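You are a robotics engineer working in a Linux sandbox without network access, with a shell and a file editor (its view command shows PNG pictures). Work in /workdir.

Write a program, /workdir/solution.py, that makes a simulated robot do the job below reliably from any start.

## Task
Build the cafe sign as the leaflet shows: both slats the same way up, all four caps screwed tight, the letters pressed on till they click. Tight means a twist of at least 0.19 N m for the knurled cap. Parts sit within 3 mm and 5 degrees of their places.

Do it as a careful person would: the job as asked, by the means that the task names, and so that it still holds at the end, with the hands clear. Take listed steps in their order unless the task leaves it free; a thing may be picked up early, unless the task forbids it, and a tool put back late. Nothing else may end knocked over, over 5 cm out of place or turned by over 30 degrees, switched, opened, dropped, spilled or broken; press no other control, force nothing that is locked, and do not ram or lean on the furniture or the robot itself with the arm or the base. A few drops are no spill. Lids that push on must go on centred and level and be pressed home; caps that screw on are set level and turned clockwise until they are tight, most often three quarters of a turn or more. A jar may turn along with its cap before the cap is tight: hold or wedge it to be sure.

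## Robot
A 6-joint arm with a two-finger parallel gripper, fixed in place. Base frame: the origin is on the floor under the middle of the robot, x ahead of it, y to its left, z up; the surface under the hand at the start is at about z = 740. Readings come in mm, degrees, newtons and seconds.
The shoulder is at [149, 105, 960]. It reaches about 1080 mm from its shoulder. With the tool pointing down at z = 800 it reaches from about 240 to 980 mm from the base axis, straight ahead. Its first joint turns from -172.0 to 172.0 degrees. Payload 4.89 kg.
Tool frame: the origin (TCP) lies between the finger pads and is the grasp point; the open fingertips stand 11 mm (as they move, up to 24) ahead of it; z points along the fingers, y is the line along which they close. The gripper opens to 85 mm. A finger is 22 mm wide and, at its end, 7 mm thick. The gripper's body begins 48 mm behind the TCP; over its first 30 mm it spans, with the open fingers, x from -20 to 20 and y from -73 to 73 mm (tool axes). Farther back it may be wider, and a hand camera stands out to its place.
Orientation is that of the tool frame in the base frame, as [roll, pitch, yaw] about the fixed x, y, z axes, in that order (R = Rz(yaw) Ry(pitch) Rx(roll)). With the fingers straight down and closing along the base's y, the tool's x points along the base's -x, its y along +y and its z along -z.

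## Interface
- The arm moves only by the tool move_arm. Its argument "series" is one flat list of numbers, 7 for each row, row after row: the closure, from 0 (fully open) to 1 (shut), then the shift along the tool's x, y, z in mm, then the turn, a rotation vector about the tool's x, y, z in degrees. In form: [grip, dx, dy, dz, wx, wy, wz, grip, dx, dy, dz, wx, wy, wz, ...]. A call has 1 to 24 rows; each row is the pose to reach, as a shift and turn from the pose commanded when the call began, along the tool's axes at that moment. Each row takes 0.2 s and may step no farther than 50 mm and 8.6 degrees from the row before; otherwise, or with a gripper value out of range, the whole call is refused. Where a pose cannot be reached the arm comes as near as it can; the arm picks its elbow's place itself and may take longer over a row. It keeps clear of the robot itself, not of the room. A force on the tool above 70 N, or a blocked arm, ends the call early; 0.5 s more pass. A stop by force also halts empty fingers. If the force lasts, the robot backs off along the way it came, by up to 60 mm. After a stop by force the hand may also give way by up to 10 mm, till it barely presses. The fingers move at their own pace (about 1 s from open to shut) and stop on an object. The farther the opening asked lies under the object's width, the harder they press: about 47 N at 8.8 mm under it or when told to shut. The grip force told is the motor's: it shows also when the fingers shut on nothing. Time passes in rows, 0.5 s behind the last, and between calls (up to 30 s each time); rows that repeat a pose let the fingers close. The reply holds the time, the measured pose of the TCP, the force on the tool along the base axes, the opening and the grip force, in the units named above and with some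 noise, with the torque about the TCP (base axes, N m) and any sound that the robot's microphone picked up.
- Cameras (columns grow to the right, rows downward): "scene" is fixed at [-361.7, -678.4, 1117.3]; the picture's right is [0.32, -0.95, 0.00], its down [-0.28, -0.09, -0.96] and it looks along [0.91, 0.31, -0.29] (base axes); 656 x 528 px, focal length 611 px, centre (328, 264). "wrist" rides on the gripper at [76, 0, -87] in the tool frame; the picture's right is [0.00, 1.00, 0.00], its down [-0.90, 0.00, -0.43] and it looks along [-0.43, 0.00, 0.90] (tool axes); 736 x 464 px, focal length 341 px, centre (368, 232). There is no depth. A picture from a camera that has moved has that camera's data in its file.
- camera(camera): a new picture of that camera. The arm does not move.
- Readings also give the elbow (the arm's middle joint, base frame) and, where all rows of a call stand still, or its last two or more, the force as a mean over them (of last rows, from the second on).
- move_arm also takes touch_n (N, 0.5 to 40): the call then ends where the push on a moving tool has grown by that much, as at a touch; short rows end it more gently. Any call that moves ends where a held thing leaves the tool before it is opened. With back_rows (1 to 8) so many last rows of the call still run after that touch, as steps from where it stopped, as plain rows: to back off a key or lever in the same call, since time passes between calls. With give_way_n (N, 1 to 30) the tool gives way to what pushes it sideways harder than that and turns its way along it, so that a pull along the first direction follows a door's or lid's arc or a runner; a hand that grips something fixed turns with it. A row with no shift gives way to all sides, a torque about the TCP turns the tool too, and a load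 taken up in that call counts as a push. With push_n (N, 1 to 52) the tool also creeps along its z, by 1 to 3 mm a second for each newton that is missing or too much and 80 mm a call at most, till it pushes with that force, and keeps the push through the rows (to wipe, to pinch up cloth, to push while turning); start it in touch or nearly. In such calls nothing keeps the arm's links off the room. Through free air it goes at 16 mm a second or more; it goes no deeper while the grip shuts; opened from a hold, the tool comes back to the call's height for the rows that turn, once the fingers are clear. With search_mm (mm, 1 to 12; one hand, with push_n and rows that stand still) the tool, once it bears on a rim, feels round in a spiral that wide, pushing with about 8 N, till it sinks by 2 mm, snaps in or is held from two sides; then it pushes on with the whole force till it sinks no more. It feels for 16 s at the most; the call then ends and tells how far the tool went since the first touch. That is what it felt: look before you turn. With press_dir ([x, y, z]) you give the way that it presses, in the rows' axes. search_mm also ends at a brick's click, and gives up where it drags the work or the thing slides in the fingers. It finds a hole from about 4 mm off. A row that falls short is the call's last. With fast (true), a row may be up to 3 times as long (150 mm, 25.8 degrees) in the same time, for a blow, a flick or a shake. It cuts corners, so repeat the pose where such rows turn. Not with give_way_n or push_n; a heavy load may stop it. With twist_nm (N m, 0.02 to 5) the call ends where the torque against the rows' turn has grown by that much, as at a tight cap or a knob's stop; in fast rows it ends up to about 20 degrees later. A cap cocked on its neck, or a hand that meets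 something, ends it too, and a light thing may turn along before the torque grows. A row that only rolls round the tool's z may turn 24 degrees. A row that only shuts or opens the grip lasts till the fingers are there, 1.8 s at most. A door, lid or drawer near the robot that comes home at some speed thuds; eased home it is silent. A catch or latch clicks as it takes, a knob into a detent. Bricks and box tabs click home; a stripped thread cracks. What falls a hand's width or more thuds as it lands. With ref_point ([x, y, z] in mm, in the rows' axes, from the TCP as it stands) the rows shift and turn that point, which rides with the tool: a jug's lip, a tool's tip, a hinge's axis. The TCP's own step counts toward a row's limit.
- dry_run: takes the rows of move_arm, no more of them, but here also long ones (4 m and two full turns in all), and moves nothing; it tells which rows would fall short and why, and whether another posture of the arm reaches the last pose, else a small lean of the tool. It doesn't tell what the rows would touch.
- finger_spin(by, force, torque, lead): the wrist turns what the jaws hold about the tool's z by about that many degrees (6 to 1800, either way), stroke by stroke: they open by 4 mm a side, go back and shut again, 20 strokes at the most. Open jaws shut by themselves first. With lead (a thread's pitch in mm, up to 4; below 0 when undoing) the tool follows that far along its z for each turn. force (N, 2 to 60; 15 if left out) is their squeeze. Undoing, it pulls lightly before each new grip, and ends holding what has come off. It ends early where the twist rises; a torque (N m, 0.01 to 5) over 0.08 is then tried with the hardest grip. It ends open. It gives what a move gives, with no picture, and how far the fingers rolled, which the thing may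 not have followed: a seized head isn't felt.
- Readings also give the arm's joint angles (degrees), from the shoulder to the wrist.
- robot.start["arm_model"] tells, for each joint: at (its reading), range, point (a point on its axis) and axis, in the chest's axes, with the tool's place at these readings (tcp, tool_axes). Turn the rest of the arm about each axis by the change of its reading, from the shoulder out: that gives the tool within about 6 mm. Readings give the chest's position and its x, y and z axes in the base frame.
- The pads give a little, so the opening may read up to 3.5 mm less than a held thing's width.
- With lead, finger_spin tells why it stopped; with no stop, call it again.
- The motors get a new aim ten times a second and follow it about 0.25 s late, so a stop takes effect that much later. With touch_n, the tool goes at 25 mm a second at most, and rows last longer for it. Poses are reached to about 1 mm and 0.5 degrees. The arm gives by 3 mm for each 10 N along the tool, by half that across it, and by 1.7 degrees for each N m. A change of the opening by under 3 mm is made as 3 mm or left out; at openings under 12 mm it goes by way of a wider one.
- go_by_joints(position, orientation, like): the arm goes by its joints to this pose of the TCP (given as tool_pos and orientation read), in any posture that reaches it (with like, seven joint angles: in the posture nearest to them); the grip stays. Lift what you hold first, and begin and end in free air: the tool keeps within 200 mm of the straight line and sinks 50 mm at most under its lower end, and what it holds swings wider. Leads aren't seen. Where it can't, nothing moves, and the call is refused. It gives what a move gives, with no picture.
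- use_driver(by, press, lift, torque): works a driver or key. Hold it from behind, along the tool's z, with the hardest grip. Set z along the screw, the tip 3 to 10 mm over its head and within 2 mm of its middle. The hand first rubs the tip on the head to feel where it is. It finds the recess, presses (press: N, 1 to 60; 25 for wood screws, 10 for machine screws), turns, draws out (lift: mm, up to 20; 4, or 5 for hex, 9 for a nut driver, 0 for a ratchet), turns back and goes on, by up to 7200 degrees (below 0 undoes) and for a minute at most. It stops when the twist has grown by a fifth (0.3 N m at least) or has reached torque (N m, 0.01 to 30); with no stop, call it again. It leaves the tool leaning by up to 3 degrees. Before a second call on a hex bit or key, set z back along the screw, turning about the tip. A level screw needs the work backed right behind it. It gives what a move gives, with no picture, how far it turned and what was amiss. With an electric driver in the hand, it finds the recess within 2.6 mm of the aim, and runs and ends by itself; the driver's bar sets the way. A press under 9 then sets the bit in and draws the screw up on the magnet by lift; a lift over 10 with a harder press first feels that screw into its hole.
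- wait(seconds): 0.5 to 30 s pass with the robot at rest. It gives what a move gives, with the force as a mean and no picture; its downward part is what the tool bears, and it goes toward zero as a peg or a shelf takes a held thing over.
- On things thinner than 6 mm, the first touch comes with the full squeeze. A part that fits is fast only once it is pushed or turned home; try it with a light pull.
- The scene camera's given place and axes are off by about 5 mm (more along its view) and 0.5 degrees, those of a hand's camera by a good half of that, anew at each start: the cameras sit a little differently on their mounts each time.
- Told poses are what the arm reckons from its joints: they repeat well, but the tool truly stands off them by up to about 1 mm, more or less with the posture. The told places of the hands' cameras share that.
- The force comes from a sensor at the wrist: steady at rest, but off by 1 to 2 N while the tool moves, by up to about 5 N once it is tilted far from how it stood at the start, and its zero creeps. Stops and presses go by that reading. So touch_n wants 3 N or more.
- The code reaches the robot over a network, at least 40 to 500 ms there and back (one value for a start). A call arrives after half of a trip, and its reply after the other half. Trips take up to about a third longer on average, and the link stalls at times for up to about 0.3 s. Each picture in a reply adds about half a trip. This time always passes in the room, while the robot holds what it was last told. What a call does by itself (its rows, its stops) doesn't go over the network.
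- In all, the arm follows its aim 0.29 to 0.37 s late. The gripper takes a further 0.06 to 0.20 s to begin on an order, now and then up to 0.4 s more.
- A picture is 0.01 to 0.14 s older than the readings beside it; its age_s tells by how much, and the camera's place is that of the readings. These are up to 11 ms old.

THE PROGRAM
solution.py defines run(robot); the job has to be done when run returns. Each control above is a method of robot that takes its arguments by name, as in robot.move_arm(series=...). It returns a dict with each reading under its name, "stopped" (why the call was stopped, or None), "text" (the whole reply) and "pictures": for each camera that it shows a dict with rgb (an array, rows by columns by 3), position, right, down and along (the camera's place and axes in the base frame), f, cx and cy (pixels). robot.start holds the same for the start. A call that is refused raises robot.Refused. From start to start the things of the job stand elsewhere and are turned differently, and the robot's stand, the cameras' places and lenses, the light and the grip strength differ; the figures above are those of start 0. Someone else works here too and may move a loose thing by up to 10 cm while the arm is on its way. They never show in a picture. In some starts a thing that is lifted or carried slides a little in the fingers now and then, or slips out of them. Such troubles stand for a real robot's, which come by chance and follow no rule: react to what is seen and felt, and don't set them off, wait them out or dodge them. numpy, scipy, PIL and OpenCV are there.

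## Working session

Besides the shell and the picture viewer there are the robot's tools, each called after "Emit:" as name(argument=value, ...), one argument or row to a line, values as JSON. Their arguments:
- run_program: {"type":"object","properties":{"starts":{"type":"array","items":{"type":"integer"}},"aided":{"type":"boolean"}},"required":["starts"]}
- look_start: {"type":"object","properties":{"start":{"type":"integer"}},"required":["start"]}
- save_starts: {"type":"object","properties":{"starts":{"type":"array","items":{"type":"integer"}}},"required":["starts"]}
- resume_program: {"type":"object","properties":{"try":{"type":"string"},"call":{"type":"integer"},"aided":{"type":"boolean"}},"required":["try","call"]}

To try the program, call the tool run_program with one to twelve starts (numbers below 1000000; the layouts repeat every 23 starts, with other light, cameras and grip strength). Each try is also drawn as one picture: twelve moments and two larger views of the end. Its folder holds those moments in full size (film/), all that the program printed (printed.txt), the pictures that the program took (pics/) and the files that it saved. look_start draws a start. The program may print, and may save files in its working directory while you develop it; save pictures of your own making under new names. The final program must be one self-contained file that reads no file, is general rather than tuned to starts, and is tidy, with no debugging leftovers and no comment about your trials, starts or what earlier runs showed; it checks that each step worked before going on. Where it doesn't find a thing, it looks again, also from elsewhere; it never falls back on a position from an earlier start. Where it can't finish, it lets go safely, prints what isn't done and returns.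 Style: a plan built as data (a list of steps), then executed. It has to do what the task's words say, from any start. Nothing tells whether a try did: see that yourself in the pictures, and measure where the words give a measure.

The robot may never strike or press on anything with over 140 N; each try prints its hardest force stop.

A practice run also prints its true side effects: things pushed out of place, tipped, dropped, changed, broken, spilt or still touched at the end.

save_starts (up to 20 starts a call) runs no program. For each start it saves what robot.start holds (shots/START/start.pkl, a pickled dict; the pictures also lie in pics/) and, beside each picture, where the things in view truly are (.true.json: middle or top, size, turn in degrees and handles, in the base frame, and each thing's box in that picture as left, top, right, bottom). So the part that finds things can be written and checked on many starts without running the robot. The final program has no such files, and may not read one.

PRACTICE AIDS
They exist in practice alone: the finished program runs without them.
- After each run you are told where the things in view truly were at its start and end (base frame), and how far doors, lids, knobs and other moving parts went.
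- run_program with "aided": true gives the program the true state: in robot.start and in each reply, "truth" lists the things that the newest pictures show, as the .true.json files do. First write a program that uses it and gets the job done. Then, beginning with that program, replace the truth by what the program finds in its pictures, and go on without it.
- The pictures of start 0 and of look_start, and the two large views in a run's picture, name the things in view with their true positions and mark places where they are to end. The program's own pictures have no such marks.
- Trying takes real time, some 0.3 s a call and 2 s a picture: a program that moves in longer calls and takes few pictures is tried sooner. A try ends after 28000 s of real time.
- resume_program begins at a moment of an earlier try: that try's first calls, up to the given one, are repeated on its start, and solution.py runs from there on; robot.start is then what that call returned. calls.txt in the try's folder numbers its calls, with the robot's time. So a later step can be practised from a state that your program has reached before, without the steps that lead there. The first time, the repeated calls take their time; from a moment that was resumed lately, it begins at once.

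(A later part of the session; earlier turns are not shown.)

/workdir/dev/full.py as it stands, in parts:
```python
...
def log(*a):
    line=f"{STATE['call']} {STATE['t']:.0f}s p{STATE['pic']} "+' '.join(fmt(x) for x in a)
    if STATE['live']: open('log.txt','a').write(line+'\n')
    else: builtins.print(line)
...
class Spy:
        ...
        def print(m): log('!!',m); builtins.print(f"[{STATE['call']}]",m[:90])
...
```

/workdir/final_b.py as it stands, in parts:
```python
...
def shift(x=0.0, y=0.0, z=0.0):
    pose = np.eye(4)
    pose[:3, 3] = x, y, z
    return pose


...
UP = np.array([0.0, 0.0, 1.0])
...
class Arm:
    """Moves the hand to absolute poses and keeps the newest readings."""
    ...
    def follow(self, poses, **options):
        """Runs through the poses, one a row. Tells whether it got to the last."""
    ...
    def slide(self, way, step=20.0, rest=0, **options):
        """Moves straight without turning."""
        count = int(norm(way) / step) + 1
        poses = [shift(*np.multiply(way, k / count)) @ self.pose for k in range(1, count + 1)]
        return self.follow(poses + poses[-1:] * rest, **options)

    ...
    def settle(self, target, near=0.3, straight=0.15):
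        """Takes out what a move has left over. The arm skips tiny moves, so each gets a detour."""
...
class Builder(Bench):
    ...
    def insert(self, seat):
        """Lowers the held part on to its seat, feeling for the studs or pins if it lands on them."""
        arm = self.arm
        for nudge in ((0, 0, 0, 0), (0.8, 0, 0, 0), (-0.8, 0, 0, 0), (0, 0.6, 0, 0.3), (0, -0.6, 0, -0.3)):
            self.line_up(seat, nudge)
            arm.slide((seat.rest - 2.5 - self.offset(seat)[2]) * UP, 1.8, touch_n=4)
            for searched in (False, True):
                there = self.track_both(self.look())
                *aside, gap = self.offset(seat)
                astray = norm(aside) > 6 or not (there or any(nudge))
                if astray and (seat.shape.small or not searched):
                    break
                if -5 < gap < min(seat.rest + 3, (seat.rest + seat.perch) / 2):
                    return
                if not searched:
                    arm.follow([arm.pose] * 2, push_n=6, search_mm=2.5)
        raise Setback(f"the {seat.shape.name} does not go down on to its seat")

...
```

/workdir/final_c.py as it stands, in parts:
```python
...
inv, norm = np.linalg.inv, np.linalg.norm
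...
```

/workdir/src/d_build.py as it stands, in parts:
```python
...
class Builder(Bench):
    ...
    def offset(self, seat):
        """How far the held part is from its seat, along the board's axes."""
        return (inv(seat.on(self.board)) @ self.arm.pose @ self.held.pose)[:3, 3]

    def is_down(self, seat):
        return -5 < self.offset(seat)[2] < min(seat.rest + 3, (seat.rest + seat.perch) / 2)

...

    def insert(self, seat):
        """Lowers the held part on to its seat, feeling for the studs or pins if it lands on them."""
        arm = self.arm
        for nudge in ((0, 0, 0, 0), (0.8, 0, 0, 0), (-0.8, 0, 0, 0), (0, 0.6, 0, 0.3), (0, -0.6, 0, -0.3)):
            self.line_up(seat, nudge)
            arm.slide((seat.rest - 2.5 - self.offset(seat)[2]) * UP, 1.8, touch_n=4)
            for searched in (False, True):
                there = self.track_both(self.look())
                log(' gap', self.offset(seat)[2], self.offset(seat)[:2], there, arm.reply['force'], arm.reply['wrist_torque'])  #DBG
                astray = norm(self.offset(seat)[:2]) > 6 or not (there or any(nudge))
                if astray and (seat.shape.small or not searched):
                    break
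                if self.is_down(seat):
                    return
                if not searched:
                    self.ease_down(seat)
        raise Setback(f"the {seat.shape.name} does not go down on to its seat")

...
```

View /workdir/runs/047_start315/film.png

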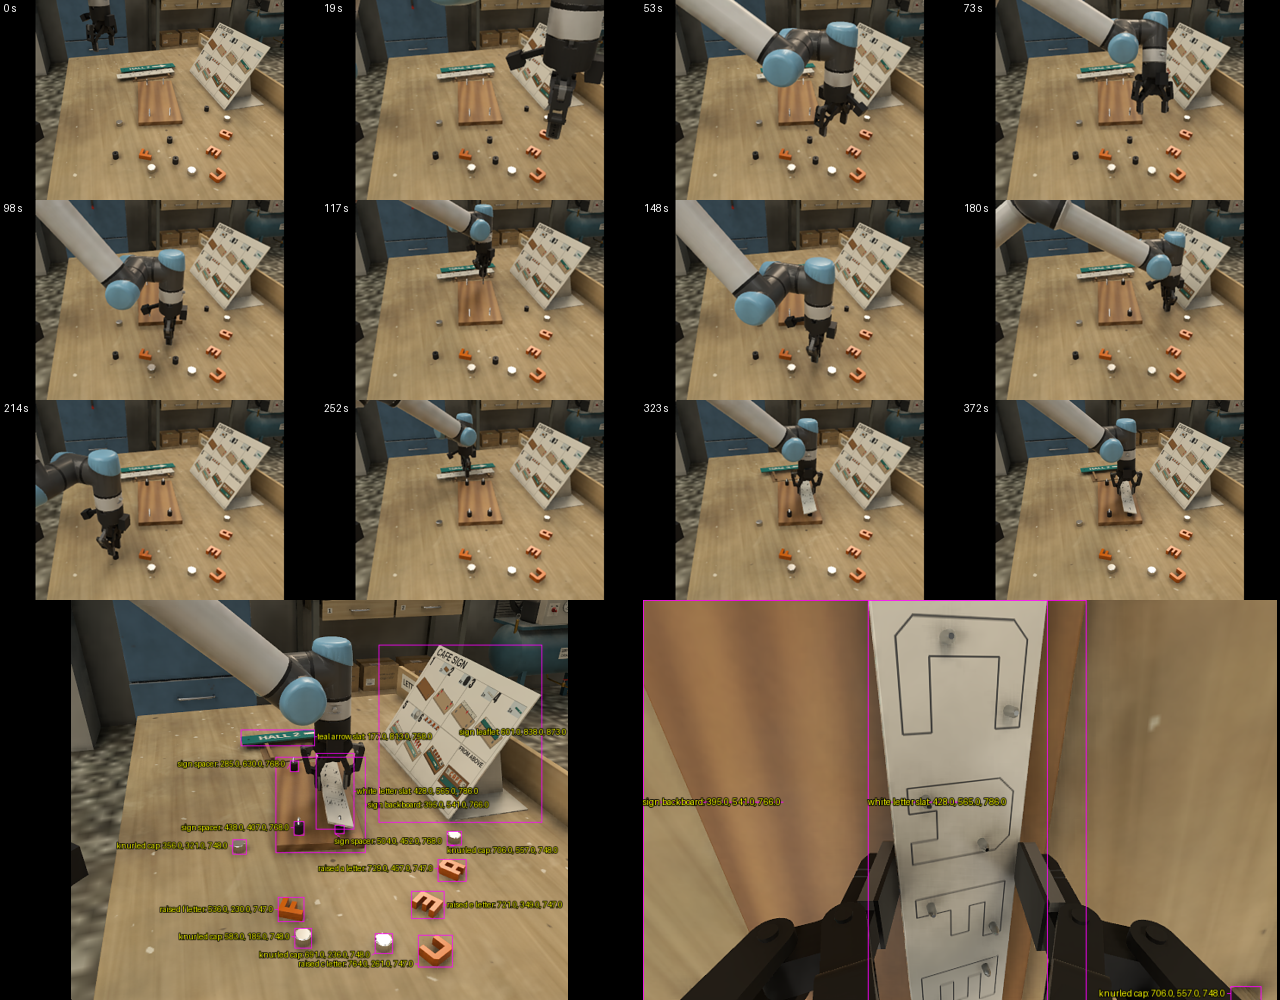

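```bash
cd /workdir && cp final_b.py solution.py && cat >> solution.py <<'EOF'


def run(robot):
    arm = Arm(robot)
    def say(t): print(t, np.round(arm.reply["tool_pos"], 1), arm.reply["force"], arm.reply["wrist_torque"], arm.reply.get("the tool went since the first touch"), (arm.reply["stopped"] or "")[:50])
    say("start")
    top = arm.pose
    def lower(): arm.slide((top[2, 3] - 16 - arm.pose[2, 3]) * UP, 1.8, touch_n=4); say(" lower")
    lower()
    for off in ((1.6, 0),):
        arm.slide((top[2, 3] + 6 - arm.pose[2, 3]) * UP, 2, touch_n=20); say(" lifted")
        robot.camera(camera="wrist")
        arm.settle(shift(z=5) @ top @ shift(*off), 0.3, 0.2)
        lower(); lower()
        robot.camera(camera="wrist")
        if arm.pose[2, 3] > top[2, 3] - 9:
            arm.follow([arm.pose] * 2, push_n=6, search_mm=2.5); say(" search")
        robot.camera(camera="wrist")
EOF
```

```text
(no output)
```

Emit:
resume_program(
  try="043_start315",
  call=177,
)

```text
start 315: the program ran to its end; ended at 300 s after 17 calls; force stops 0; side effects: none; picture: runs/048_start315/film.png
truly, at the start (base frame, mm): sign backboard middle [395.0, 541.0, 766.0], turned 124.0 degrees; sign spacer middle [611.0, 583.0, 750.0], turned -150.0 degrees; sign spacer middle [570.0, 329.0, 750.0], turned -142.0 degrees; sign spacer middle [631.0, 251.0, 750.0], turned 104.0 degrees; sign spacer middle [455.0, 175.0, 750.0], turned -69.0 degrees; teal arrow slat middle [177.0, 813.0, 758.0], turned 45.0 degrees; white letter slat middle [209.0, 740.0, 761.0], turned 46.0 degrees; knurled cap middle [583.0, 185.0, 748.0], turned -112.0 degrees; knurled cap middle [356.0, 321.0, 748.0], turned -14.0 degrees; knurled cap middle [706.0, 557.0,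 748.0], turned -150.0 degrees; knurled cap middle [691.0, 236.0, 748.0], turned 77.0 degrees; raised f letter middle [536.0, 230.0, 747.0], turned 106.0 degrees; raised e letter middle [721.0, 349.0, 747.0], turned -100.0 degrees; raised c letter middle [764.0, 261.0, 747.0], turned 159.0 degrees; raised a letter middle [729.0, 457.0, 747.0], turned 82.0 degrees
truly, at the end (base frame, mm): sign backboard middle [395.0, 541.0, 766.0], turned 124.0 degrees; sign spacer middle [285.0, 630.0, 768.0], turned -156.0 degrees; sign spacer middle [504.0, 452.0, 768.0], turned 172.0 degrees; sign spacer middle [438.0, 407.0, 768.0], turned -43.0 degrees; teal arrow slat middle [177.0, 813.0, 758.0], turned 45.0 degrees; white letter slat middle [428.0, 563.0, 783.0], turned -56.0 degrees; knurled cap middle [583.0, 185.0, 748.0], turned -112.0 degrees; knurled cap middle [356.0, 321.0, 748.0], turned -14.0 degrees; knurled cap middle [706.0, 557.0, 748.0], turned -150.0 degrees; knurled cap middle [691.0, 236.0, 748.0], turned 77.0 degrees; raised f letter middle [536.0, 230.0, 747.0], turned 106.0 degrees; raised e letter middle [721.0, 349.0, 747.0], turned -100.0 degrees; raised c letter middle [764.0, 261.0, 747.0], turned 159.0 degrees; raised a letter middle [729.0, 457.0, 747.0], turned 82.0 degrees; sign leaflet middle [601.0, 838.0, 873.0], turned -46.0 degrees
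start [427.4 563.6 801.1] [0.9, -0.2, -1.2] [0.08, 0.03, 0.1] None 
 lower [427.6 563.4 793.2] [1.0, 0.3, -0.7] [0.04, 0.0, -0.01] None stopped in row 7: the force on the tool changed by
 lifted [427.6 563.2 807.4] [0.6, -0.6, -0.3] [0.09, 0.09, -0.01] None 
 lower [426.2 565.6 796.8] [0.7, -0.1, -0.2] [0.0, 0.1, 0.01] None stopped in row 8: the force on the tool changed by
 lower [426.3 564.6 785.7] [0.4, -0.5, 0.0] [0.06, 0.06, 0.02] None
```

```bash
cd /workdir && cp solution.py dev/probe2.py && cp final_b.py solution.py && md5sum solution.py
```

```text
63f7c227852922eba7c3061e7cd75ba0  solution.py
```

```bash
cd /workdir && cp final_b.py solution.py && cat >> solution.py <<'EOF'


def run(robot):
    arm = Arm(robot); arm.opening = 40
    def say(t): print(t, np.round(arm.reply["tool_pos"], 1), arm.reply["force"], arm.reply["wrist_torque"], arm.reply["grasp_force"], arm.reply.get("the tool went since the first touch"), (arm.reply["stopped"] or "")[:50])
    say("start")
    top = arm.pose
    def high(): return arm.pose[2, 3] > top[2, 3] - 10.5
    def lower():
        for _ in range(3):
            if high(): arm.slide((top[2, 3] - 16 - arm.pose[2, 3]) * UP, 1.8, touch_n=4); say(" lower")
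    lower()
    for off in ((0.7, 0), (0, 0.7), (-0.7, 0), (0, -0.7), (1.6, 0), (0, 1.6), (-1.6, 0), (0, -1.6)):
        arm.slide((top[2, 3] + 6 - arm.pose[2, 3]) * UP, 2, touch_n=20); print(off, round(arm.reply["tool_pos"][2]))
        arm.settle(shift(z=5) @ top @ shift(*off), 0.3, 0.2)
        lower()
        if high():
            arm.follow([arm.pose] * 2, push_n=6, search_mm=2.5); say(" search")
EOF
```

```text
(no output)
```

Emit:
resume_program(
  try="043_start315",
  call=177,
)

```text
start 315: the program ran to its end; ended at 476 s after 118 calls; force stops 0; side effects: cs slat is still touched; picture: runs/049_start315/film.png
truly, at the start (base frame, mm): sign backboard middle [395.0, 541.0, 766.0], turned 124.0 degrees; sign spacer middle [611.0, 583.0, 750.0], turned -150.0 degrees; sign spacer middle [570.0, 329.0, 750.0], turned -142.0 degrees; sign spacer middle [631.0, 251.0, 750.0], turned 104.0 degrees; sign spacer middle [455.0, 175.0, 750.0], turned -69.0 degrees; teal arrow slat middle [177.0, 813.0, 758.0], turned 45.0 degrees; white letter slat middle [209.0, 740.0, 761.0], turned 46.0 degrees; knurled cap middle [583.0, 185.0, 748.0], turned -112.0 degrees; knurled cap middle [356.0, 321.0, 748.0], turned -14.0 degrees; knurled cap middle [706.0, 557.0, 748.0], turned -150.0 degrees; knurled cap middle [691.0, 236.0, 748.0], turned 77.0 degrees; raised f letter middle [536.0, 230.0, 747.0], turned 106.0 degrees; raised e letter middle [721.0, 349.0, 747.0], turned -100.0 degrees; raised c letter middle [764.0, 261.0, 747.0], turned 159.0 degrees; raised a letter middle [729.0, 457.0, 747.0], turned 82.0 degrees
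truly, at the end (base frame, mm): sign backboard middle [396.0, 543.0, 766.0], turned 126.0 degrees; sign spacer middle [285.0, 630.0, 768.0], turned -155.0 degrees; sign spacer middle [508.0, 456.0, 768.0], turned 174.0 degrees; sign spacer middle [443.0, 410.0, 768.0], turned -42.0 degrees; teal arrow slat middle [177.0, 813.0, 758.0], turned 45.0 degrees; white letter slat middle [426.0, 564.0, 791.0], turned -56.0 degrees; knurled cap middle [583.0, 185.0, 748.0], turned -112.0 degrees; knurled cap middle [356.0, 321.0, 748.0], turned -14.0 degrees; knurled cap middle [706.0, 557.0, 748.0], turned -150.0 degrees; knurled cap middle [691.0, 236.0, 748.0], turned 77.0 degrees; raised f letter middle [536.0, 230.0, 747.0], turned 106.0 degrees; raised e letter middle [721.0, 349.0, 747.0], turned -100.0 degrees; raised c letter middle [764.0, 261.0, 747.0], turned 159.0 degrees; raised a letter middle [729.0, 457.0, 747.0], turned 82.0 degrees; sign leaflet middle [601.0, 838.0, 873.0], turned -46.0 degrees
0.01, 0.0] 37.9 None stopped in row 5: the force on the tool changed by
 lower [426.3 563.4 799.9] [0.3, -0.4, -0.9] [0.08, 0.08, 0.01] 37.9 None stopped in row 4: the force on the tool changed by
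 lower [427.1 563.5 795.6] [0.8, -0.1, -1.3] [0.08, 0.02, 0.01] 38.0 None stopped in row 5: the force on the tool changed by
 search [427.5 567.  788.3] [-5.2, -7.9, 5.8] [0.06, 0.07, -0.32] 37.8 [0.3, 3.7, -1.2] 
(1.6, 0) 804
 lower [426.3 564.9 802.5] [0.9, -0.3, 0.3] [0.07, 0.14, 0.03] 38.2 None stopped in row 5: the force on the tool changed by
 lower [426.3 564.9 802.5] [1.0, -0.5, 0.1] [0.08, 0.12, 0.01] 37.8 None stopped in row 3: the force on the tool changed by
 lower [426.3 564.9 802.5] [0.8, -0.7, 0.5] [0.12, 0.1, -0.01] 37.7 None stopped in row 3: the force on the tool changed by
 search [425.9 566.8 795.5] [1.1, -0.2, 0.7] [0.04, 0.08, 0.02] 37.6 [-0.2, 1.9, -6.8] stopped in row 2: it sank and bears again, or is h
(0, 1.6) 807
 lower [429.1 564.7 802.4] [0.6, -0.8, 0.1] [0.26, 0.23, 0.01] 38.1 None stopped in row 5: the force on the tool changed by
 lower [429.1 565.  802.5] [1.2, -0.6, 0.7] [0.26, 0.28, 0.0] 38.0 None stopped in row 3: the force on the tool changed by
 lower [428.3 564.8 802.8] [0.7, -0.8, 0.6] [0.28, 0.2, -0.01] 37.7 None stopped in row 4: the force on the tool changed by
 search [427.  566.7 795.6] [1.3, -0.7, 0.9] [0.08, 0.14, 0.02] 38.4 [-1.3, 1.7, -6.8] stopped in row 2: it sank and bears again, or is h
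(-1.6, 0) 807
 lower [428.2 562.7 802.4] [0.7, -0.7, 0.1] [0.12, 0.08, 0.0] 37.4 None stopped in row 6: the force on the tool changed by
 lower [428.3 562.6 802.4] [0.9, -0.3, 0.4] [0.07, 0.09, 0.01] 37.7 None stopped in row 3: the force on the tool changed by
 lower [428.3 562.5 802.4] [0.9, -0.5, 0.1] [0.1, 0.09, 0.0] 38.2 None stopped in row 4: the force on the tool changed by
 search [426.4 566.2 795.6] [-0.6, 0.8, 1.2] [0.05, 0.03, 0.01] 37.8 [-2.1, 3.6, -6.8] stopped in row 2: it sank and bears again, or is h
(0, -1.6) 807
 lower [426.6 563.2 802.3] [0.9, -0.7, 0.2] [0.11, 0.11, 0.02] 38.0 None stopped in row 5: the force on the tool changed by
 lower [426.1 562.9 802.4] [0.9, -0.7, 0.4] [0.1, 0.1, 0.03] 38.0 None stopped in row 4: the force on the tool changed by
 lower [426.3 562.7 802.4] [0.7, -0.4, 0.9] [0.27, 0.27, 0.01] 37.4 None stopped in row 3: the force on the tool changed by
 search [425.4 565.5 795.5] [0.6, -0.4, 0.9] [0.13, 0.09, -0.01] 37.4 [-0.5, 2.7, -6.9] stopped in row 2: it sank and bears again, or is h
```

```bash
cd /workdir && cp solution.py dev/probe2.py && cp final_b.py solution.py && md5sum solution.py
```

```text
63f7c227852922eba7c3061e7cd75ba0  solution.py
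```

```bash
cd /workdir && md5sum solution.py final_b.py && head -22 runs/049_start315/printed.txt | cut -c1-130; diff src_042/d_build.py src/d_build.py | head -5
```

```text
63f7c227852922eba7c3061e7cd75ba0  solution.py
63f7c227852922eba7c3061e7cd75ba0  final_b.py
start [427.4 563.6 801.1] [0.9, -0.2, -1.2] [0.08, 0.03, 0.1] 37.4 None 
 lower [427.6 563.2 790.4] [0.9, 0.4, -0.7] [0.02, 0.05, 0.08] 37.8 None stopped in row 9: the force on the tool changed by
(0.7, 0) 807
 lower [427.1 564.2 788.9] [0.9, -0.4, 1.1] [-0.1, 0.0, 0.06] 38.0 None stopped in row 12: the force on the tool changed b
(0, 0.7) 807
 lower [428.1 563.2 788.8] [0.5, -0.2, 0.1] [0.05, 0.08, 0.02] 37.4 None stopped in row 12: the force on the tool changed b
(-0.7, 0) 807
 lower [427.8 563.  788.9] [0.7, 0.2, 0.7] [-0.13, -0.01, 0.04] 38.5 None stopped in row 12: the force on the tool changed b
(0, -0.7) 807
 lower [426.5 563.1 803. ] [-0.1, -0.5, -1.1] [0.07, 0.01, 0.0] 37.9 None stopped in row 5: the force on the tool changed by
 lower [426.3 563.4 799.9] [0.3, -0.4, -0.9] [0.08, 0.08, 0.01] 37.9 None stopped in row 4: the force on the tool changed by
 lower [427.1 563.5 795.6] [0.8, -0.1, -1.3] [0.08, 0.02, 0.01] 38.0 None stopped in row 5: the force on the tool changed by
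 search [427.5 567.  788.3] [-5.2, -7.9, 5.8] [0.06, 0.07, -0.32] 37.8 [0.3, 3.7, -1.2] 
(1.6, 0) 804
 lower [426.3 564.9 802.5] [0.9, -0.3, 0.3] [0.07, 0.14, 0.03] 38.2 None stopped in row 5: the force on the tool changed by
 lower [426.3 564.9 802.5] [1.0, -0.5, 0.1] [0.08, 0.12, 0.01] 37.8 None stopped in row 3: the force on the tool changed by
 lower [426.3 564.9 802.5] [0.8, -0.7, 0.5] [0.12, 0.1, -0.01] 37.7 None stopped in row 3: the force on the tool changed by
 search [425.9 566.8 795.5] [1.1, -0.2, 0.7] [0.04, 0.08, 0.02] 37.6 [-0.2, 1.9, -6.8] stopped in row 2: it sank and bears again, 
(0, 1.6) 807
 lower [429.1 564.7 802.4] [0.6, -0.8, 0.1] [0.26, 0.23, 0.01] 38.1 None stopped in row 5: the force on the tool changed by
 lower [429.1 565.  802.5] [1.2, -0.6, 0.7] [0.26, 0.28, 0.0] 38.0 None stopped in row 3: the force on the tool changed by
 lower [428.3 564.8 802.8] [0.7, -0.8, 0.6] [0.28, 0.2, -0.01] 37.7 None stopped in row 4: the force on the tool changed by
359a360,370
>     def is_down(self, seat):
>         return -5 < self.offset(seat)[2] < min(seat.rest + 3, (seat.rest + seat.perch) / 2)
> 
>     def ease_down(self, seat):
```

```bash
cd /workdir && cp src_042/d_build.py src/d_build.py && python3 - <<'EOF'
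p='src/d_build.py'; s=open(p).read()
def sub(a,b):
    global s
    assert s.count(a)==1,a
    s=s.replace(a,b)
sub('''    def insert(self, seat):
''','''    def is_down(self, seat):
        return -5 < self.offset(seat)[2] < min(seat.rest + 3, (seat.rest + seat.perch) / 2)

    def lower(self, seat):
        """Lowers the held part till it bears. A slat may graze its studs, so it goes on for as long as it sinks."""
        while not self.is_down(seat):
            gap = self.offset(seat)[2]
            self.arm.slide((seat.rest - 2.5 - gap) * UP, 1.8, touch_n=4)
            if seat.shape.small or self.offset(seat)[2] > gap - 1:
                break

    def insert(self, seat):
''')
sub('''            arm.slide((seat.rest - 2.5 - self.offset(seat)[2]) * UP, 1.8, touch_n=4)
''','''            self.lower(seat)
''')
sub('''                if -5 < gap < min(seat.rest + 3, (seat.rest + seat.perch) / 2):
''','''                if self.is_down(seat):
''')
sub('''                *aside, gap = self.offset(seat)
                log(' gap', gap, aside,''','''                log(' gap', self.offset(seat)[2], self.offset(seat)[:2],''')
sub("astray = norm(aside) > 6 or","astray = norm(self.offset(seat)[:2]) > 6 or")
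open(p,'w').write(s)
EOF
./build.sh final && cp solution.py final_c.py && diff final_b.py solution.py; python3 dev/unused.py; awk 'length>120' solution.py; grep -c -E "DBG|Spy|truth" solution.py; md5sum solution.py
```

```text
1858 solution.py
1594a1595,1605
>     def is_down(self, seat):
>         return -5 < self.offset(seat)[2] < min(seat.rest + 3, (seat.rest + seat.perch) / 2)
> 
>     def lower(self, seat):
>         """Lowers the held part till it bears. A slat may graze its studs, so it goes on for as long as it sinks."""
>         while not self.is_down(seat):
>             gap = self.offset(seat)[2]
>             self.arm.slide((seat.rest - 2.5 - gap) * UP, 1.8, touch_n=4)
>             if seat.shape.small or self.offset(seat)[2] > gap - 1:
>                 break
> 
1600c1611
<             arm.slide((seat.rest - 2.5 - self.offset(seat)[2]) * UP, 1.8, touch_n=4)
---
>             self.lower(seat)
1603,1604c1614
<                 *aside, gap = self.offset(seat)
<                 astray = norm(aside) > 6 or not (there or any(nudge))
---
>                 astray = norm(self.offset(seat)[:2]) > 6 or not (there or any(nudge))
1607c1617
<                 if -5 < gap < min(seat.rest + 3, (seat.rest + seat.perch) / 2):
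---
>                 if self.is_down(seat):
unused in edges {'up'}
unused in support {'normals'}
0
f044576a6afc4908ea1a7723b7907c9c  solution.py
```

Emit:
run_program(
  starts=[322,323,324,325,326,327,328,329,330,331,332,333],
)

```text
start 322: the program ran to its end; ended at 1491 s after 716 calls; force stops 0; side effects: none; picture: runs/050_start322/film.png
truly, at the start (base frame, mm): sign backboard middle [591.0, -164.0, 766.0], turned 141.0 degrees; sign spacer middle [320.0, -617.0, 750.0], turned 9.0 degrees; sign spacer middle [472.0, -697.0, 750.0], turned -65.0 degrees; sign spacer middle [672.0, -602.0, 750.0], turned -158.0 degrees; sign spacer middle [414.0, -613.0, 750.0], turned 94.0 degrees; teal arrow slat middle [973.0, -119.0, 758.0], turned -42.0 degrees; white letter slat middle [868.0, -154.0, 761.0], turned -47.0 degrees; knurled cap middle [222.0, -598.0, 748.0], turned -147.0 degrees; knurled cap middle [387.0, -521.0, 748.0], turned -158.0 degrees; knurled cap middle [525.0, -740.0, 748.0], turned -148.0 degrees; knurled cap middle [439.0, -564.0, 748.0], turned -50.0 degrees; raised f letter middle [280.0, -715.0, 747.0], turned 169.0 degrees; raised e letter middle [547.0, -339.0, 747.0], turned 43.0 degrees; raised c letter middle [814.0, -332.0, 747.0], turned 170.0 degrees; raised a letter middle [497.0, -425.0, 747.0], turned -21.0 degrees
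truly, at the end (base frame, mm): sign backboard middle [590.0, -165.0, 766.0], turned 141.0 degrees; sign spacer middle [461.0, -111.0, 768.0], turned 32.0 degrees; sign spacer middle [670.0, -282.0, 768.0], turned -107.0 degrees; sign spacer middle [511.0, -49.0, 768.0], turned 115.0 degrees; teal arrow slat middle [566.0, -197.0, 780.0], turned -39.0 degrees; white letter slat middle [615.0, -135.0, 783.0], turned -39.0 degrees; knurled cap middle [460.0, -111.0, 791.0], turned -111.0 degrees; knurled cap middle [721.0, -219.0, 791.0], turned 165.0 degrees; knurled cap middle [670.0, -282.0, 791.0], turned -16.0 degrees; knurled cap middle [511.0, -49.0, 791.0], turned -31.0 degrees; raised f letter middle [635.0, -151.0, 791.0], turned -39.0 degrees; raised e letter middle [674.0, -182.0, 791.0], turned -39.0 degrees; raised c letter middle [557.0, -88.0, 791.0], turned -39.0 degrees; raised a letter middle [596.0, -119.0, 791.0], turned -39.0 degrees
Setback: stopped in row 13: the held thing left the tool; the commanded pose is now the measured one
Setback: stopped in row 6: the held thing left the tool; the commanded pose is now the measured one
The sign is built.

start 323: the program ran to its end; ended at 1294 s after 635 calls; force stops 0; side effects: none; picture: runs/050_start323/film.png
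truly, at the start (base frame, mm): sign backboard middle [309.0, 597.0, 766.0], turned -128.0 degrees; sign spacer middle [790.0, 340.0, 750.0], turned 160.0 degrees; sign spacer middle [553.0, 344.0, 750.0], turned 95.0 degrees; sign spacer middle [697.0, 267.0, 750.0], turned -15.0 degrees; sign spacer middle [611.0, 549.0, 750.0], turned -72.0 degrees; teal arrow slat middle [157.0, 870.0, 758.0], turned 43.0 degrees; white letter slat middle [237.0, 814.0, 761.0], turned 42.0 degrees; knurled cap middle [464.0, 434.0, 748.0], turned 79.0 degrees; knurled cap middle [408.0, 304.0, 748.0], turned 129.0 degrees; knurled cap middle [455.0, 374.0, 748.0], turned -28.0 degrees; knurled cap middle [551.0, 414.0, 748.0], turned -49.0 degrees; raised f letter middle [771.0, 580.0, 747.0], turned -120.0 degrees; raised e letter middle [732.0, 385.0, 747.0], turned -58.0 degrees; raised c letter middle [794.0, 411.0, 747.0], turned -45.0 degrees; raised a letter middle [639.0, 463.0, 747.0], turned 147.0 degrees
truly, at the end (base frame, mm): sign backboard middle [309.0, 593.0, 766.0], turned -128.0 degrees; sign spacer middle [257.0, 463.0, 768.0], turned -168.0 degrees; sign spacer middle [194.0, 512.0, 768.0], turned 28.0 degrees; sign spacer middle [424.0, 675.0, 768.0], turned -6.0 degrees; teal arrow slat middle [341.0, 568.0, 780.0], turned 52.0 degrees; white letter slat middle [278.0, 618.0, 783.0], turned 52.0 degrees; knurled cap middle [362.0, 724.0, 791.0], turned 51.0 degrees; knurled cap middle [424.0, 675.0, 791.0], turned -167.0 degrees; knurled cap middle [194.0, 512.0, 791.0], turned -11.0 degrees; knurled cap middle [257.0, 463.0, 791.0], turned -35.0 degrees; raised f letter middle [294.0, 637.0, 791.0], turned 52.0 degrees; raised e letter middle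 [325.0, 677.0, 791.0], turned 52.0 degrees; raised c letter middle [232.0, 559.0, 791.0], turned 52.0 degrees; raised a letter middle [263.0, 598.0, 791.0], turned 52.0 degrees
The sign is built.

start 324: the program ran to its end; ended at 1465 s after 711 calls; force stops 0; side effects: none; picture: runs/050_start324/film.png
truly, at the start (base frame, mm): sign backboard middle [587.0, 700.0, 766.0], turned 125.0 degrees; sign spacer middle [674.0, 482.0, 750.0], turned -150.0 degrees; sign spacer middle [806.0, 554.0, 750.0], turned 126.0 degrees; sign spacer middle [908.0, 351.0, 750.0], turned -173.0 degrees; sign spacer middle [643.0, 245.0, 750.0], turned -22.0 degrees; teal arrow slat middle [293.0, 866.0, 758.0], turned 44.0 degrees; white letter slat middle [351.0, 807.0, 761.0], turned 48.0 degrees; knurled cap middle [915.0, 250.0, 748.0], turned -55.0 degrees; knurled cap middle [795.0, 495.0, 748.0], turned -37.0 degrees; knurled cap middle [797.0, 288.0, 748.0], turned 15.0 degrees; knurled cap middle [802.0, 435.0, 748.0], turned 118.0 degrees; raised f letter middle [915.0, 537.0, 747.0], turned 66.0 degrees; raised e letter middle [470.0, 484.0, 747.0], turned 100.0 degrees; raised c letter middle [608.0, 412.0, 747.0], turned -161.0 degrees; raised a letter middle [817.0, 357.0, 747.0], turned -42.0 degrees
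truly, at the end (base frame, mm): sign backboard middle [563.0, 661.0, 766.0], turned 135.0 degrees; sign spacer middle [687.0, 594.0, 768.0], turned -39.0 degrees; sign spacer middle [630.0, 537.0, 768.0], turned -149.0 degrees; teal arrow slat middle [535.0, 633.0, 780.0], turned -45.0 degrees; white letter slat middle [592.0, 689.0, 783.0], turned -45.0 degrees; knurled cap middle [631.0, 537.0, 791.0], turned -24.0 degrees; knurled cap middle [496.0, 784.0, 791.0], turned -77.0 degrees; knurled cap middle [439.0, 728.0, 791.0], turned 43.0 degrees; knurled cap middle [687.0, 594.0, 791.0], turned -177.0 degrees; raised f letter middle [610.0, 672.0, 791.0], turned -45.0 degrees; raised e letter middle [645.0, 636.0, 791.0], turned -45.0 degrees; raised c letter middle [539.0, 742.0, 791.0], turned -46.0 degrees; raised a letter middle [574.0, 707.0, 791.0], turned -45.0 degrees
The sign is built.

start 325: the program ran to its end; ended at 1188 s after 663 calls; force stops 0; side effects: none; picture: runs/050_start325/film.png
truly, at the start (base frame, mm): sign backboard middle [639.0, 96.0, 766.0], turned -95.0 degrees; sign spacer middle [812.0, -54.0, 750.0], turned -131.0 degrees; sign spacer middle [498.0, -82.0, 750.0], turned -5.0 degrees; sign spacer middle [543.0, -260.0, 750.0], turned 168.0 degrees; sign spacer middle [713.0, -210.0, 750.0], turned -73.0 degrees; teal arrow slat middle [700.0, 444.0, 758.0], turned 2.0 degrees; white letter slat middle [707.0, 361.0, 761.0], turned 4.0 degrees; knurled cap middle [518.0, -392.0, 748.0], turned 132.0 degrees; knurled cap middle [428.0, -125.0, 748.0], turned -53.0 degrees; knurled cap middle [936.0, -135.0, 748.0], turned 90.0 degrees; knurled cap middle [567.0, -320.0, 748.0], turned -130.0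 degrees; raised f letter middle [627.0, -398.0, 747.0], turned -176.0 degrees; raised e letter middle [780.0, 78.0, 747.0], turned 54.0 degrees; raised c letter middle [855.0, 42.0, 747.0], turned -153.0 degrees; raised a letter middle [819.0, -249.0, 747.0], turned 93.0 degrees
truly, at the end (base frame, mm): sign backboard middle [638.0, 97.0, 766.0], turned -95.0 degrees; sign spacer middle [587.0, -34.0, 768.0], turned -126.0 degrees; sign spacer middle [667.0, -41.0, 768.0], turned -118.0 degrees; teal arrow slat middle [598.0, 101.0, 780.0], turned -95.0 degrees; white letter slat middle [678.0, 94.0, 783.0], turned -95.0 degrees; knurled cap middle [667.0, -41.0, 791.0], turned -146.0 degrees; knurled cap middle [689.0, 228.0, 791.0], turned -71.0 degrees; knurled cap middle [587.0, -34.0, 791.0], turned 100.0 degrees; knurled cap middle [610.0, 235.0, 791.0], turned -91.0 degrees; raised f letter middle [676.0, 69.0, 791.0], turned -95.0 degrees; raised e letter middle [671.0, 19.0, 791.0], turned -94.0 degrees; raised c letter middle [684.0, 169.0, 791.0], turned -95.0 degrees; raised a letter middle [680.0, 119.0, 791.0], turned -95.0 degrees
Setback: the fingers did not get the cap
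The sign is built.

start 326: the program ran to its end; ended at 1405 s after 684 calls; force stops 0; side effects: none; picture: runs/050_start326/film.png
truly, at the start (base frame, mm): sign backboard middle [517.0, 677.0, 766.0], turned -55.0 degrees; sign spacer middle [451.0, 411.0, 750.0], turned -156.0 degrees; sign spacer middle [824.0, 301.0, 750.0], turned -95.0 degrees; sign spacer middle [856.0, 337.0, 750.0], turned -138.0 degrees; sign spacer middle [356.0, 557.0, 750.0], turned 141.0 degrees; teal arrow slat middle [245.0, 891.0, 758.0], turned 46.0 degrees; white letter slat middle [325.0, 845.0, 761.0], turned 41.0 degrees; knurled cap middle [656.0, 427.0, 748.0], turned -68.0 degrees; knurled cap middle [715.0, 267.0, 748.0], turned 99.0 degrees; knurled cap middle [732.0, 348.0, 748.0], turned 123.0 degrees; knurled cap middle [882.0, 505.0, 748.0], turned 177.0 degrees; raised f letter middle [471.0, 255.0, 747.0], turned 126.0 degrees; raised e letter middle [375.0, 381.0, 747.0], turned -21.0 degrees; raised c letter middle [804.0, 389.0, 747.0], turned -121.0 degrees; raised a letter middle [742.0, 477.0, 747.0], turned -128.0 degrees
truly, at the end (base frame, mm): sign backboard middle [517.0, 663.0, 766.0], turned -56.0 degrees; sign spacer middle [561.0, 529.0, 768.0], turned -114.0 degrees; sign spacer middle [626.0, 573.0, 768.0], turned 171.0 degrees; teal arrow slat middle [484.0, 639.0, 780.0], turned -56.0 degrees; white letter slat middle [550.0, 684.0, 783.0], turned -56.0 degrees; knurled cap middle [474.0, 797.0, 791.0], turned -121.0 degrees; knurled cap middle [626.0, 574.0, 791.0], turned 159.0 degrees; knurled cap middle [408.0, 752.0, 791.0], turned 137.0 degrees; knurled cap middle [560.0, 529.0, 791.0], turned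 157.0 degrees; raised f letter middle [564.0, 664.0, 791.0], turned -56.0 degrees; raised e letter middle [592.0, 622.0, 791.0], turned -56.0 degrees; raised c letter middle [508.0, 746.0, 791.0], turned -56.0 degrees; raised a letter middle [536.0, 705.0, 791.0], turned -56.0 degrees
Setback: the fingers did not get the cap
The sign is built.

start 327: the program ran to its end; ended at 1352 s after 762 calls; force stops 0; side effects: none; picture: runs/050_start327/film.png
truly, at the start (base frame, mm): sign backboard middle [599.0, 202.0, 766.0], turned -9.0 degrees; sign spacer middle [555.0, -284.0, 750.0], turned 44.0 degrees; sign spacer middle [868.0, 88.0, 750.0], turned -124.0 degrees; sign spacer middle [923.0, 9.0, 750.0], turned -170.0 degrees; sign spacer middle [608.0, 33.0, 750.0], turned 62.0 degrees; teal arrow slat middle [701.0, 546.0, 758.0], turned -3.0 degrees; white letter slat middle [725.0, 460.0, 761.0], turned -2.0 degrees; knurled cap middle [690.0, -143.0, 748.0], turned -9.0 degrees; knurled cap middle [516.0, 2.0, 748.0], turned 114.0 degrees; knurled cap middle [640.0, -54.0, 748.0], turned 4.0 degrees; knurled cap middle [953.0, -39.0, 748.0], turned -21.0 degrees; raised f letter middle [670.0, 47.0, 747.0], turned 87.0 degrees; raised e letter middle [744.0, -66.0, 747.0], turned 153.0 degrees; raised c letter middle [800.0, 49.0, 747.0], turned -138.0 degrees; raised a letter middle [523.0, -185.0, 747.0], turned 95.0 degrees
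truly, at the end (base frame, mm): sign backboard middle [599.0, 199.0, 766.0], turned -9.0 degrees; sign spacer middle [460.0, 179.0, 768.0], turned 129.0 degrees; sign spacer middle [726.0, 140.0, 768.0], turned -87.0 degrees; sign spacer middle [738.0, 218.0, 768.0], turned 17.0 degrees; teal arrow slat middle [593.0, 160.0, 780.0], turned -9.0 degrees; white letter slat middle [605.0, 238.0, 783.0], turned -9.0 degrees; knurled cap middle [471.0, 259.0, 791.0], turned -6.0 degrees; knurled cap middle [726.0, 140.0, 791.0], turned 163.0 degrees; knurled cap middle [738.0, 219.0, 791.0], turned -57.0 degrees; knurled cap middle [459.0, 180.0, 791.0], turned 18.0 degrees; raised f letter middle [630.0, 234.0, 791.0], turned -9.0 degrees; raised e letter middle [679.0, 227.0, 791.0], turned -9.0 degrees; raised c letter middle [531.0, 250.0, 791.0], turned -9.0 degrees; raised a letter middle [580.0, 242.0, 791.0], turned -9.0 degrees
Setback: the fingers did not get the spacer
Setback: the white slat does not go down on to its seat
The sign is built.

start 328: the program ran to its end; ended at 1172 s after 644 calls; force stops 0; side effects: none; picture: runs/050_start328/film.png
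truly, at the start (base frame, mm): sign backboard middle [638.0, 330.0, 766.0], turned -171.0 degrees; sign spacer middle [538.0, -261.0, 750.0], turned 80.0 degrees; sign spacer middle [460.0, -210.0, 750.0], turned 126.0 degrees; sign spacer middle [866.0, -14.0, 750.0], turned 152.0 degrees; sign spacer middle [421.0, 158.0, 750.0], turned 175.0 degrees; teal arrow slat middle [645.0, 607.0, 758.0], turned -3.0 degrees; white letter slat middle [653.0, 512.0, 761.0], turned 5.0 degrees; knurled cap middle [634.0, 104.0, 748.0], turned 103.0 degrees; knurled cap middle [652.0, -120.0, 748.0], turned -2.0 degrees; knurled cap middle [577.0, 148.0, 748.0], turned -171.0 degrees; knurled cap middle [718.0, 90.0, 748.0], turned -92.0 degrees; raised f letter middle [780.0, 76.0, 747.0], turned -146.0 degrees; raised e letter middle [636.0, -69.0, 747.0], turned 69.0 degrees; raised c letter middle [447.0, -138.0, 747.0], turned -44.0 degrees; raised a letter middle [507.0, 80.0, 747.0], turned -1.0 degrees
truly, at the end (base frame, mm): sign backboard middle [638.0, 330.0, 766.0], turned -171.0 degrees; sign spacer middle [765.0, 392.0, 768.0], turned 77.0 degrees; sign spacer middle [778.0, 312.0, 768.0], turned -141.0 degrees; sign spacer middle [499.0, 348.0, 768.0], turned 167.0 degrees; sign spacer middle [512.0, 269.0, 768.0], turned -132.0 degrees; teal arrow slat middle [645.0, 290.0, 780.0], turned 9.0 degrees; white letter slat middle [633.0, 369.0, 783.0], turned 9.0 degrees; knurled cap middle [499.0, 348.0, 791.0], turned 101.0 degrees; knurled cap middle [778.0, 312.0, 791.0], turned 82.0 degrees; knurled cap middle [765.0, 391.0, 791.0], turned 145.0 degrees; knurled cap middle [512.0, 269.0, 791.0], turned -51.0 degrees; raised f letter middle [657.0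, 373.0, 791.0], turned 9.0 degrees; raised e letter middle [707.0, 381.0, 791.0], turned 10.0 degrees; raised c letter middle [559.0, 357.0, 791.0], turned 10.0 degrees; raised a letter middle [608.0, 365.0, 791.0], turned 9.0 degrees
The sign is built.

start 329: the program ran to its end; ended at 1354 s after 758 calls; force stops 0; side effects: none; picture: runs/050_start329/film.png
truly, at the start (base frame, mm): sign backboard middle [417.0, 565.0, 766.0], turned 6.0 degrees; sign spacer middle [756.0, 321.0, 750.0], turned -166.0 degrees; sign spacer middle [944.0, 592.0, 750.0], turned -49.0 degrees; sign spacer middle [499.0, 296.0, 750.0], turned 172.0 degrees; sign spacer middle [524.0, 347.0, 750.0], turned 148.0 degrees; teal arrow slat middle [274.0, 920.0, 758.0], turned 44.0 degrees; white letter slat middle [332.0, 832.0, 761.0], turned 42.0 degrees; knurled cap middle [609.0, 377.0, 748.0], turned 156.0 degrees; knurled cap middle [704.0, 448.0, 748.0], turned -6.0 degrees; knurled cap middle [699.0, 534.0, 748.0], turned 155.0 degrees; knurled cap middle [833.0, 600.0, 748.0], turned -171.0 degrees; raised f letter middle [650.0, 298.0, 747.0], turned 58.0 degrees; raised e letter middle [801.0, 477.0, 747.0], turned 124.0 degrees; raised c letter middle [627.0, 701.0, 747.0], turned 161.0 degrees; raised a letter middle [760.0, 423.0, 747.0], turned -120.0 degrees
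truly, at the end (base frame, mm): sign backboard middle [416.0, 560.0, 766.0], turned 4.0 degrees; sign spacer middle [284.0, 511.0, 768.0], turned -127.0 degrees; sign spacer middle [553.0, 530.0, 768.0], turned 23.0 degrees; sign spacer middle [279.0, 591.0, 768.0], turned -158.0 degrees; teal arrow slat middle [418.0, 520.0, 780.0], turned 4.0 degrees; white letter slat middle [412.0, 600.0, 783.0], turned 4.0 degrees; knurled cap middle [284.0, 511.0, 791.0], turned 176.0 degrees; knurled cap middle [278.0, 591.0, 791.0], turned 3.0 degrees; knurled cap middle [548.0, 609.0, 791.0], turned 76.0 degrees; knurled cap middle [553.0, 529.0, 791.0], turned -162.0 degrees; raised f letter middle [437.0, 601.0, 791.0], turned 4.0 degrees; raised e letter middle [487.0, 605.0, 791.0], turned 4.0 degrees; raised c letter middle [338.0, 594.0, 791.0], turned 4.0 degrees; raised a letter middle [388.0, 598.0, 791.0], turned 4.0 degrees
The sign is built.

start 330: the program ran to its end; ended at 1490 s after 756 calls; force stops 0; side effects: none; picture: runs/050_start330/film.png
truly, at the start (base frame, mm): sign backboard middle [549.0, 552.0, 766.0], turned -46.0 degrees; sign spacer middle [890.0, 407.0, 750.0], turned -101.0 degrees; sign spacer middle [736.0, 232.0, 750.0], turned -76.0 degrees; sign spacer middle [937.0, 253.0, 750.0], turned -167.0 degrees; sign spacer middle [524.0, 306.0, 750.0], turned 42.0 degrees; teal arrow slat middle [318.0, 813.0, 758.0], turned 45.0 degrees; white letter slat middle [390.0, 780.0, 761.0], turned 48.0 degrees; knurled cap middle [763.0, 427.0, 748.0], turned 137.0 degrees; knurled cap middle [666.0, 231.0, 748.0], turned -112.0 degrees; knurled cap middle [822.0, 274.0, 748.0], turned 21.0 degrees; knurled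 cap middle [758.0, 192.0, 748.0], turned 122.0 degrees; raised f letter middle [811.0, 387.0, 747.0], turned -170.0 degrees; raised e letter middle [475.0, 405.0, 747.0], turned -122.0 degrees; raised c letter middle [654.0, 625.0, 747.0], turned 134.0 degrees; raised a letter middle [474.0, 276.0, 747.0], turned -18.0 degrees
truly, at the end (base frame, mm): sign backboard middle [546.0, 550.0, 766.0], turned -46.0 degrees; sign spacer middle [668.0, 481.0, 768.0], turned 21.0 degrees; sign spacer middle [610.0, 426.0, 768.0], turned -133.0 degrees; teal arrow slat middle [517.0, 523.0, 780.0], turned -46.0 degrees; white letter slat middle [574.0, 578.0, 783.0], turned -46.0 degrees; knurled cap middle [481.0, 675.0, 791.0], turned 107.0 degrees; knurled cap middle [423.0, 620.0, 791.0], turned -87.0 degrees; knurled cap middle [668.0, 481.0, 791.0], turned 74.0 degrees; knurled cap middle [611.0, 426.0, 791.0], turned 161.0 degrees; raised f letter middle [591.0, 560.0, 791.0], turned -46.0 degrees; raised e letter middle [626.0, 524.0, 791.0], turned -46.0 degrees; raised c letter middle [522.0, 632.0, 791.0], turned -46.0 degrees; raised a letter middle [557.0, 596.0, 791.0], turned -46.0 degrees
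Setback: the fingers did not get the letter C
The sign is built.

start 331: the program ran to its end; ended at 1755 s after 772 calls; force stops 0; side effects: none; picture: runs/050_start331/film.png
truly, at the start (base frame, mm): sign backboard middle [402.0, 627.0, 766.0], turned -136.0 degrees; sign spacer middle [694.0, 272.0, 750.0], turned 155.0 degrees; sign spacer middle [627.0, 705.0, 750.0], turned 20.0 degrees; sign spacer middle [564.0, 513.0, 750.0], turned 114.0 degrees; sign spacer middle [590.0, 449.0, 750.0], turned 139.0 degrees; teal arrow slat middle [320.0, 946.0, 758.0], turned 42.0 degrees; white letter slat middle [365.0, 878.0, 761.0], turned 44.0 degrees; knurled cap middle [408.0, 468.0, 748.0], turned -138.0 degrees; knurled cap middle [815.0, 273.0, 748.0], turned -114.0 degrees; knurled cap middle [855.0, 329.0, 748.0], turned -7.0 degrees; knurled cap middle [472.0, 447.0, 748.0], turned -109.0 degrees; raised f letter middle [845.0, 605.0, 747.0], turned -140.0 degrees; raised e letter middle [803.0, 521.0, 747.0], turned -8.0 degrees; raised c letter middle [733.0, 376.0, 747.0], turned 132.0 degrees; raised a letter middle [650.0, 359.0, 747.0], turned 123.0 degrees
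truly, at the end (base frame, mm): sign backboard middle [402.0, 626.0, 766.0], turned -136.0 degrees; sign spacer middle [332.0, 503.0, 768.0], turned -170.0 degrees; sign spacer middle [526.0, 692.0, 768.0], turned 68.0 degrees; sign spacer middle [471.0, 749.0, 768.0], turned 111.0 degrees; teal arrow slat middle [429.0, 597.0, 780.0], turned 44.0 degrees; white letter slat middle [373.0, 655.0, 783.0], turned 44.0 degrees; knurled cap middle [526.0, 691.0, 791.0], turned -53.0 degrees; knurled cap middle [471.0, 749.0, 791.0], turned -133.0 degrees; knurled cap middle [277.0, 561.0, 791.0], turned 17.0 degrees; knurled cap middle [332.0, 504.0, 791.0], turned -123.0 degrees; raised f letter middle [391.0, 672.0, 791.0], turned 44.0 degrees; raised e letter middle [427.0, 707.0, 791.0], turned 44.0 degrees; raised c letter middle [319.0, 602.0, 791.0], turned 44.0 degrees; raised a letter middle [355.0, 637.0, 791.0], turned 44.0 degrees
Setback: stopped in row 9: the held thing left the tool; the commanded pose is now the measured one
Setback: the fingers did not get the letter E
The sign is built.

start 332: the program ran to its end; ended at 1578 s after 766 calls; force stops 0; side effects: none; picture: runs/050_start332/film.png
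truly, at the start (base frame, mm): sign backboard middle [360.0, 486.0, 766.0], turned -152.0 degrees; sign spacer middle [571.0, 623.0, 750.0], turned -14.0 degrees; sign spacer middle [621.0, 345.0, 750.0], turned -77.0 degrees; sign spacer middle [489.0, 319.0, 750.0], turned 78.0 degrees; sign spacer middle [561.0, 319.0, 750.0], turned 87.0 degrees; teal arrow slat middle [224.0, 830.0, 758.0], turned 42.0 degrees; white letter slat middle [267.0, 762.0, 761.0], turned 44.0 degrees; knurled cap middle [473.0, 241.0, 748.0], turned 156.0 degrees; knurled cap middle [676.0, 158.0, 748.0], turned -123.0 degrees; knurled cap middle [702.0, 269.0, 748.0], turned -177.0 degrees; knurled cap middle [509.0, 399.0, 748.0], turned -109.0 degrees; raised f letter middle [417.0, 193.0, 747.0], turned -35.0 degrees; raised e letter middle [616.0, 276.0, 747.0], turned -32.0 degrees; raised c letter middle [632.0, 553.0, 747.0], turned 65.0 degrees; raised a letter middle [731.0, 562.0, 747.0], turned -162.0 degrees
truly, at the end (base frame, mm): sign backboard middle [360.0, 487.0, 766.0], turned -152.0 degrees; sign spacer middle [261.0, 388.0, 768.0], turned 19.0 degrees; sign spacer middle [222.0, 459.0, 768.0], turned -84.0 degrees; sign spacer middle [498.0, 516.0, 768.0], turned 132.0 degrees; teal arrow slat middle [379.0, 452.0, 780.0], turned 28.0 degrees; white letter slat middle [341.0, 522.0, 783.0], turned 28.0 degrees; knurled cap middle [260.0, 388.0, 791.0], turned 94.0 degrees; knurled cap middle [498.0, 516.0, 791.0], turned -57.0 degrees; knurled cap middle [460.0, 586.0, 791.0], turned 149.0 degrees; knurled cap middle [222.0, 458.0, 791.0], turned -117.0 degrees; raised f letter middle [363.0, 534.0, 791.0], turned 28.0 degrees; raised e letter middle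 [407.0, 558.0, 791.0], turned 28.0 degrees; raised c letter middle [275.0, 487.0, 791.0], turned 29.0 degrees; raised a letter middle [319.0, 511.0, 791.0], turned 29.0 degrees
Setback: stopped in row 7: the held thing left the tool; the commanded pose is now the measured one
Setback: the fingers did not get the cap
The sign is built.

start 333: the program ran to its end; ended at 1431 s after 770 calls; force stops 0; side effects: none; picture: runs/050_start333/film.png
truly, at the start (base frame, mm): sign backboard middle [672.0, 671.0, 766.0], turned -37.0 degrees; sign spacer middle [952.0, 300.0, 750.0], turned -48.0 degrees; sign spacer middle [815.0, 274.0, 750.0], turned 0.0 degrees; sign spacer middle [474.0, 528.0, 750.0], turned 25.0 degrees; sign spacer middle [691.0, 327.0, 750.0], turned -137.0 degrees; teal arrow slat middle [380.0, 884.0, 758.0], turned 45.0 degrees; white letter slat middle [419.0, 812.0, 761.0], turned 47.0 degrees; knurled cap middle [521.0, 614.0, 748.0], turned -114.0 degrees; knurled cap middle [763.0, 379.0, 748.0], turned -1.0 degrees; knurled cap middle [874.0, 397.0, 748.0], turned -123.0 degrees; knurled cap middle [853.0, 503.0, 748.0], turned 105.0 degrees; raised f letter middle [679.0, 257.0, 747.0], turned -27.0 degrees; raised e letter middle [763.0, 212.0, 747.0], turned -122.0 degrees; raised c letter middle [618.0, 411.0, 747.0], turned -99.0 degrees; raised a letter middle [897.0, 169.0, 747.0], turned 71.0 degrees
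truly, at the end (base frame, mm): sign backboard middle [625.0, 626.0, 766.0], turned -44.0 degrees; sign spacer middle [695.0, 504.0, 768.0], turned -13.0 degrees; sign spacer middle [750.0, 563.0, 768.0], turned 81.0 degrees; sign spacer middle [555.0, 748.0, 768.0], turned -14.0 degrees; sign spacer middle [500.0, 690.0, 768.0], turned -111.0 degrees; teal arrow slat middle [597.0, 597.0, 780.0], turned -44.0 degrees; white letter slat middle [652.0, 655.0, 783.0], turned -44.0 degrees; knurled cap middle [695.0, 504.0, 791.0], turned -149.0 degrees; knurled cap middle [555.0, 749.0, 791.0], turned -21.0 degrees; knurled cap middle [751.0, 562.0, 791.0], turned -59.0 degrees; knurled cap middle [500.0, 691.0, 791.0], turned 129.0 degrees; raised f letter middle [670.0, 638.0, 791.0], turned -44.0 degrees; raised e letter middle [706.0, 603.0, 791.0], turned -43.0 degrees; raised c letter middle [598.0, 707.0, 791.0], turned -44.0 degrees; raised a letter middle [634.0, 672.0, 791.0], turned -44.0 degrees
Setback: the fingers did not get the cap
The sign is built.
```

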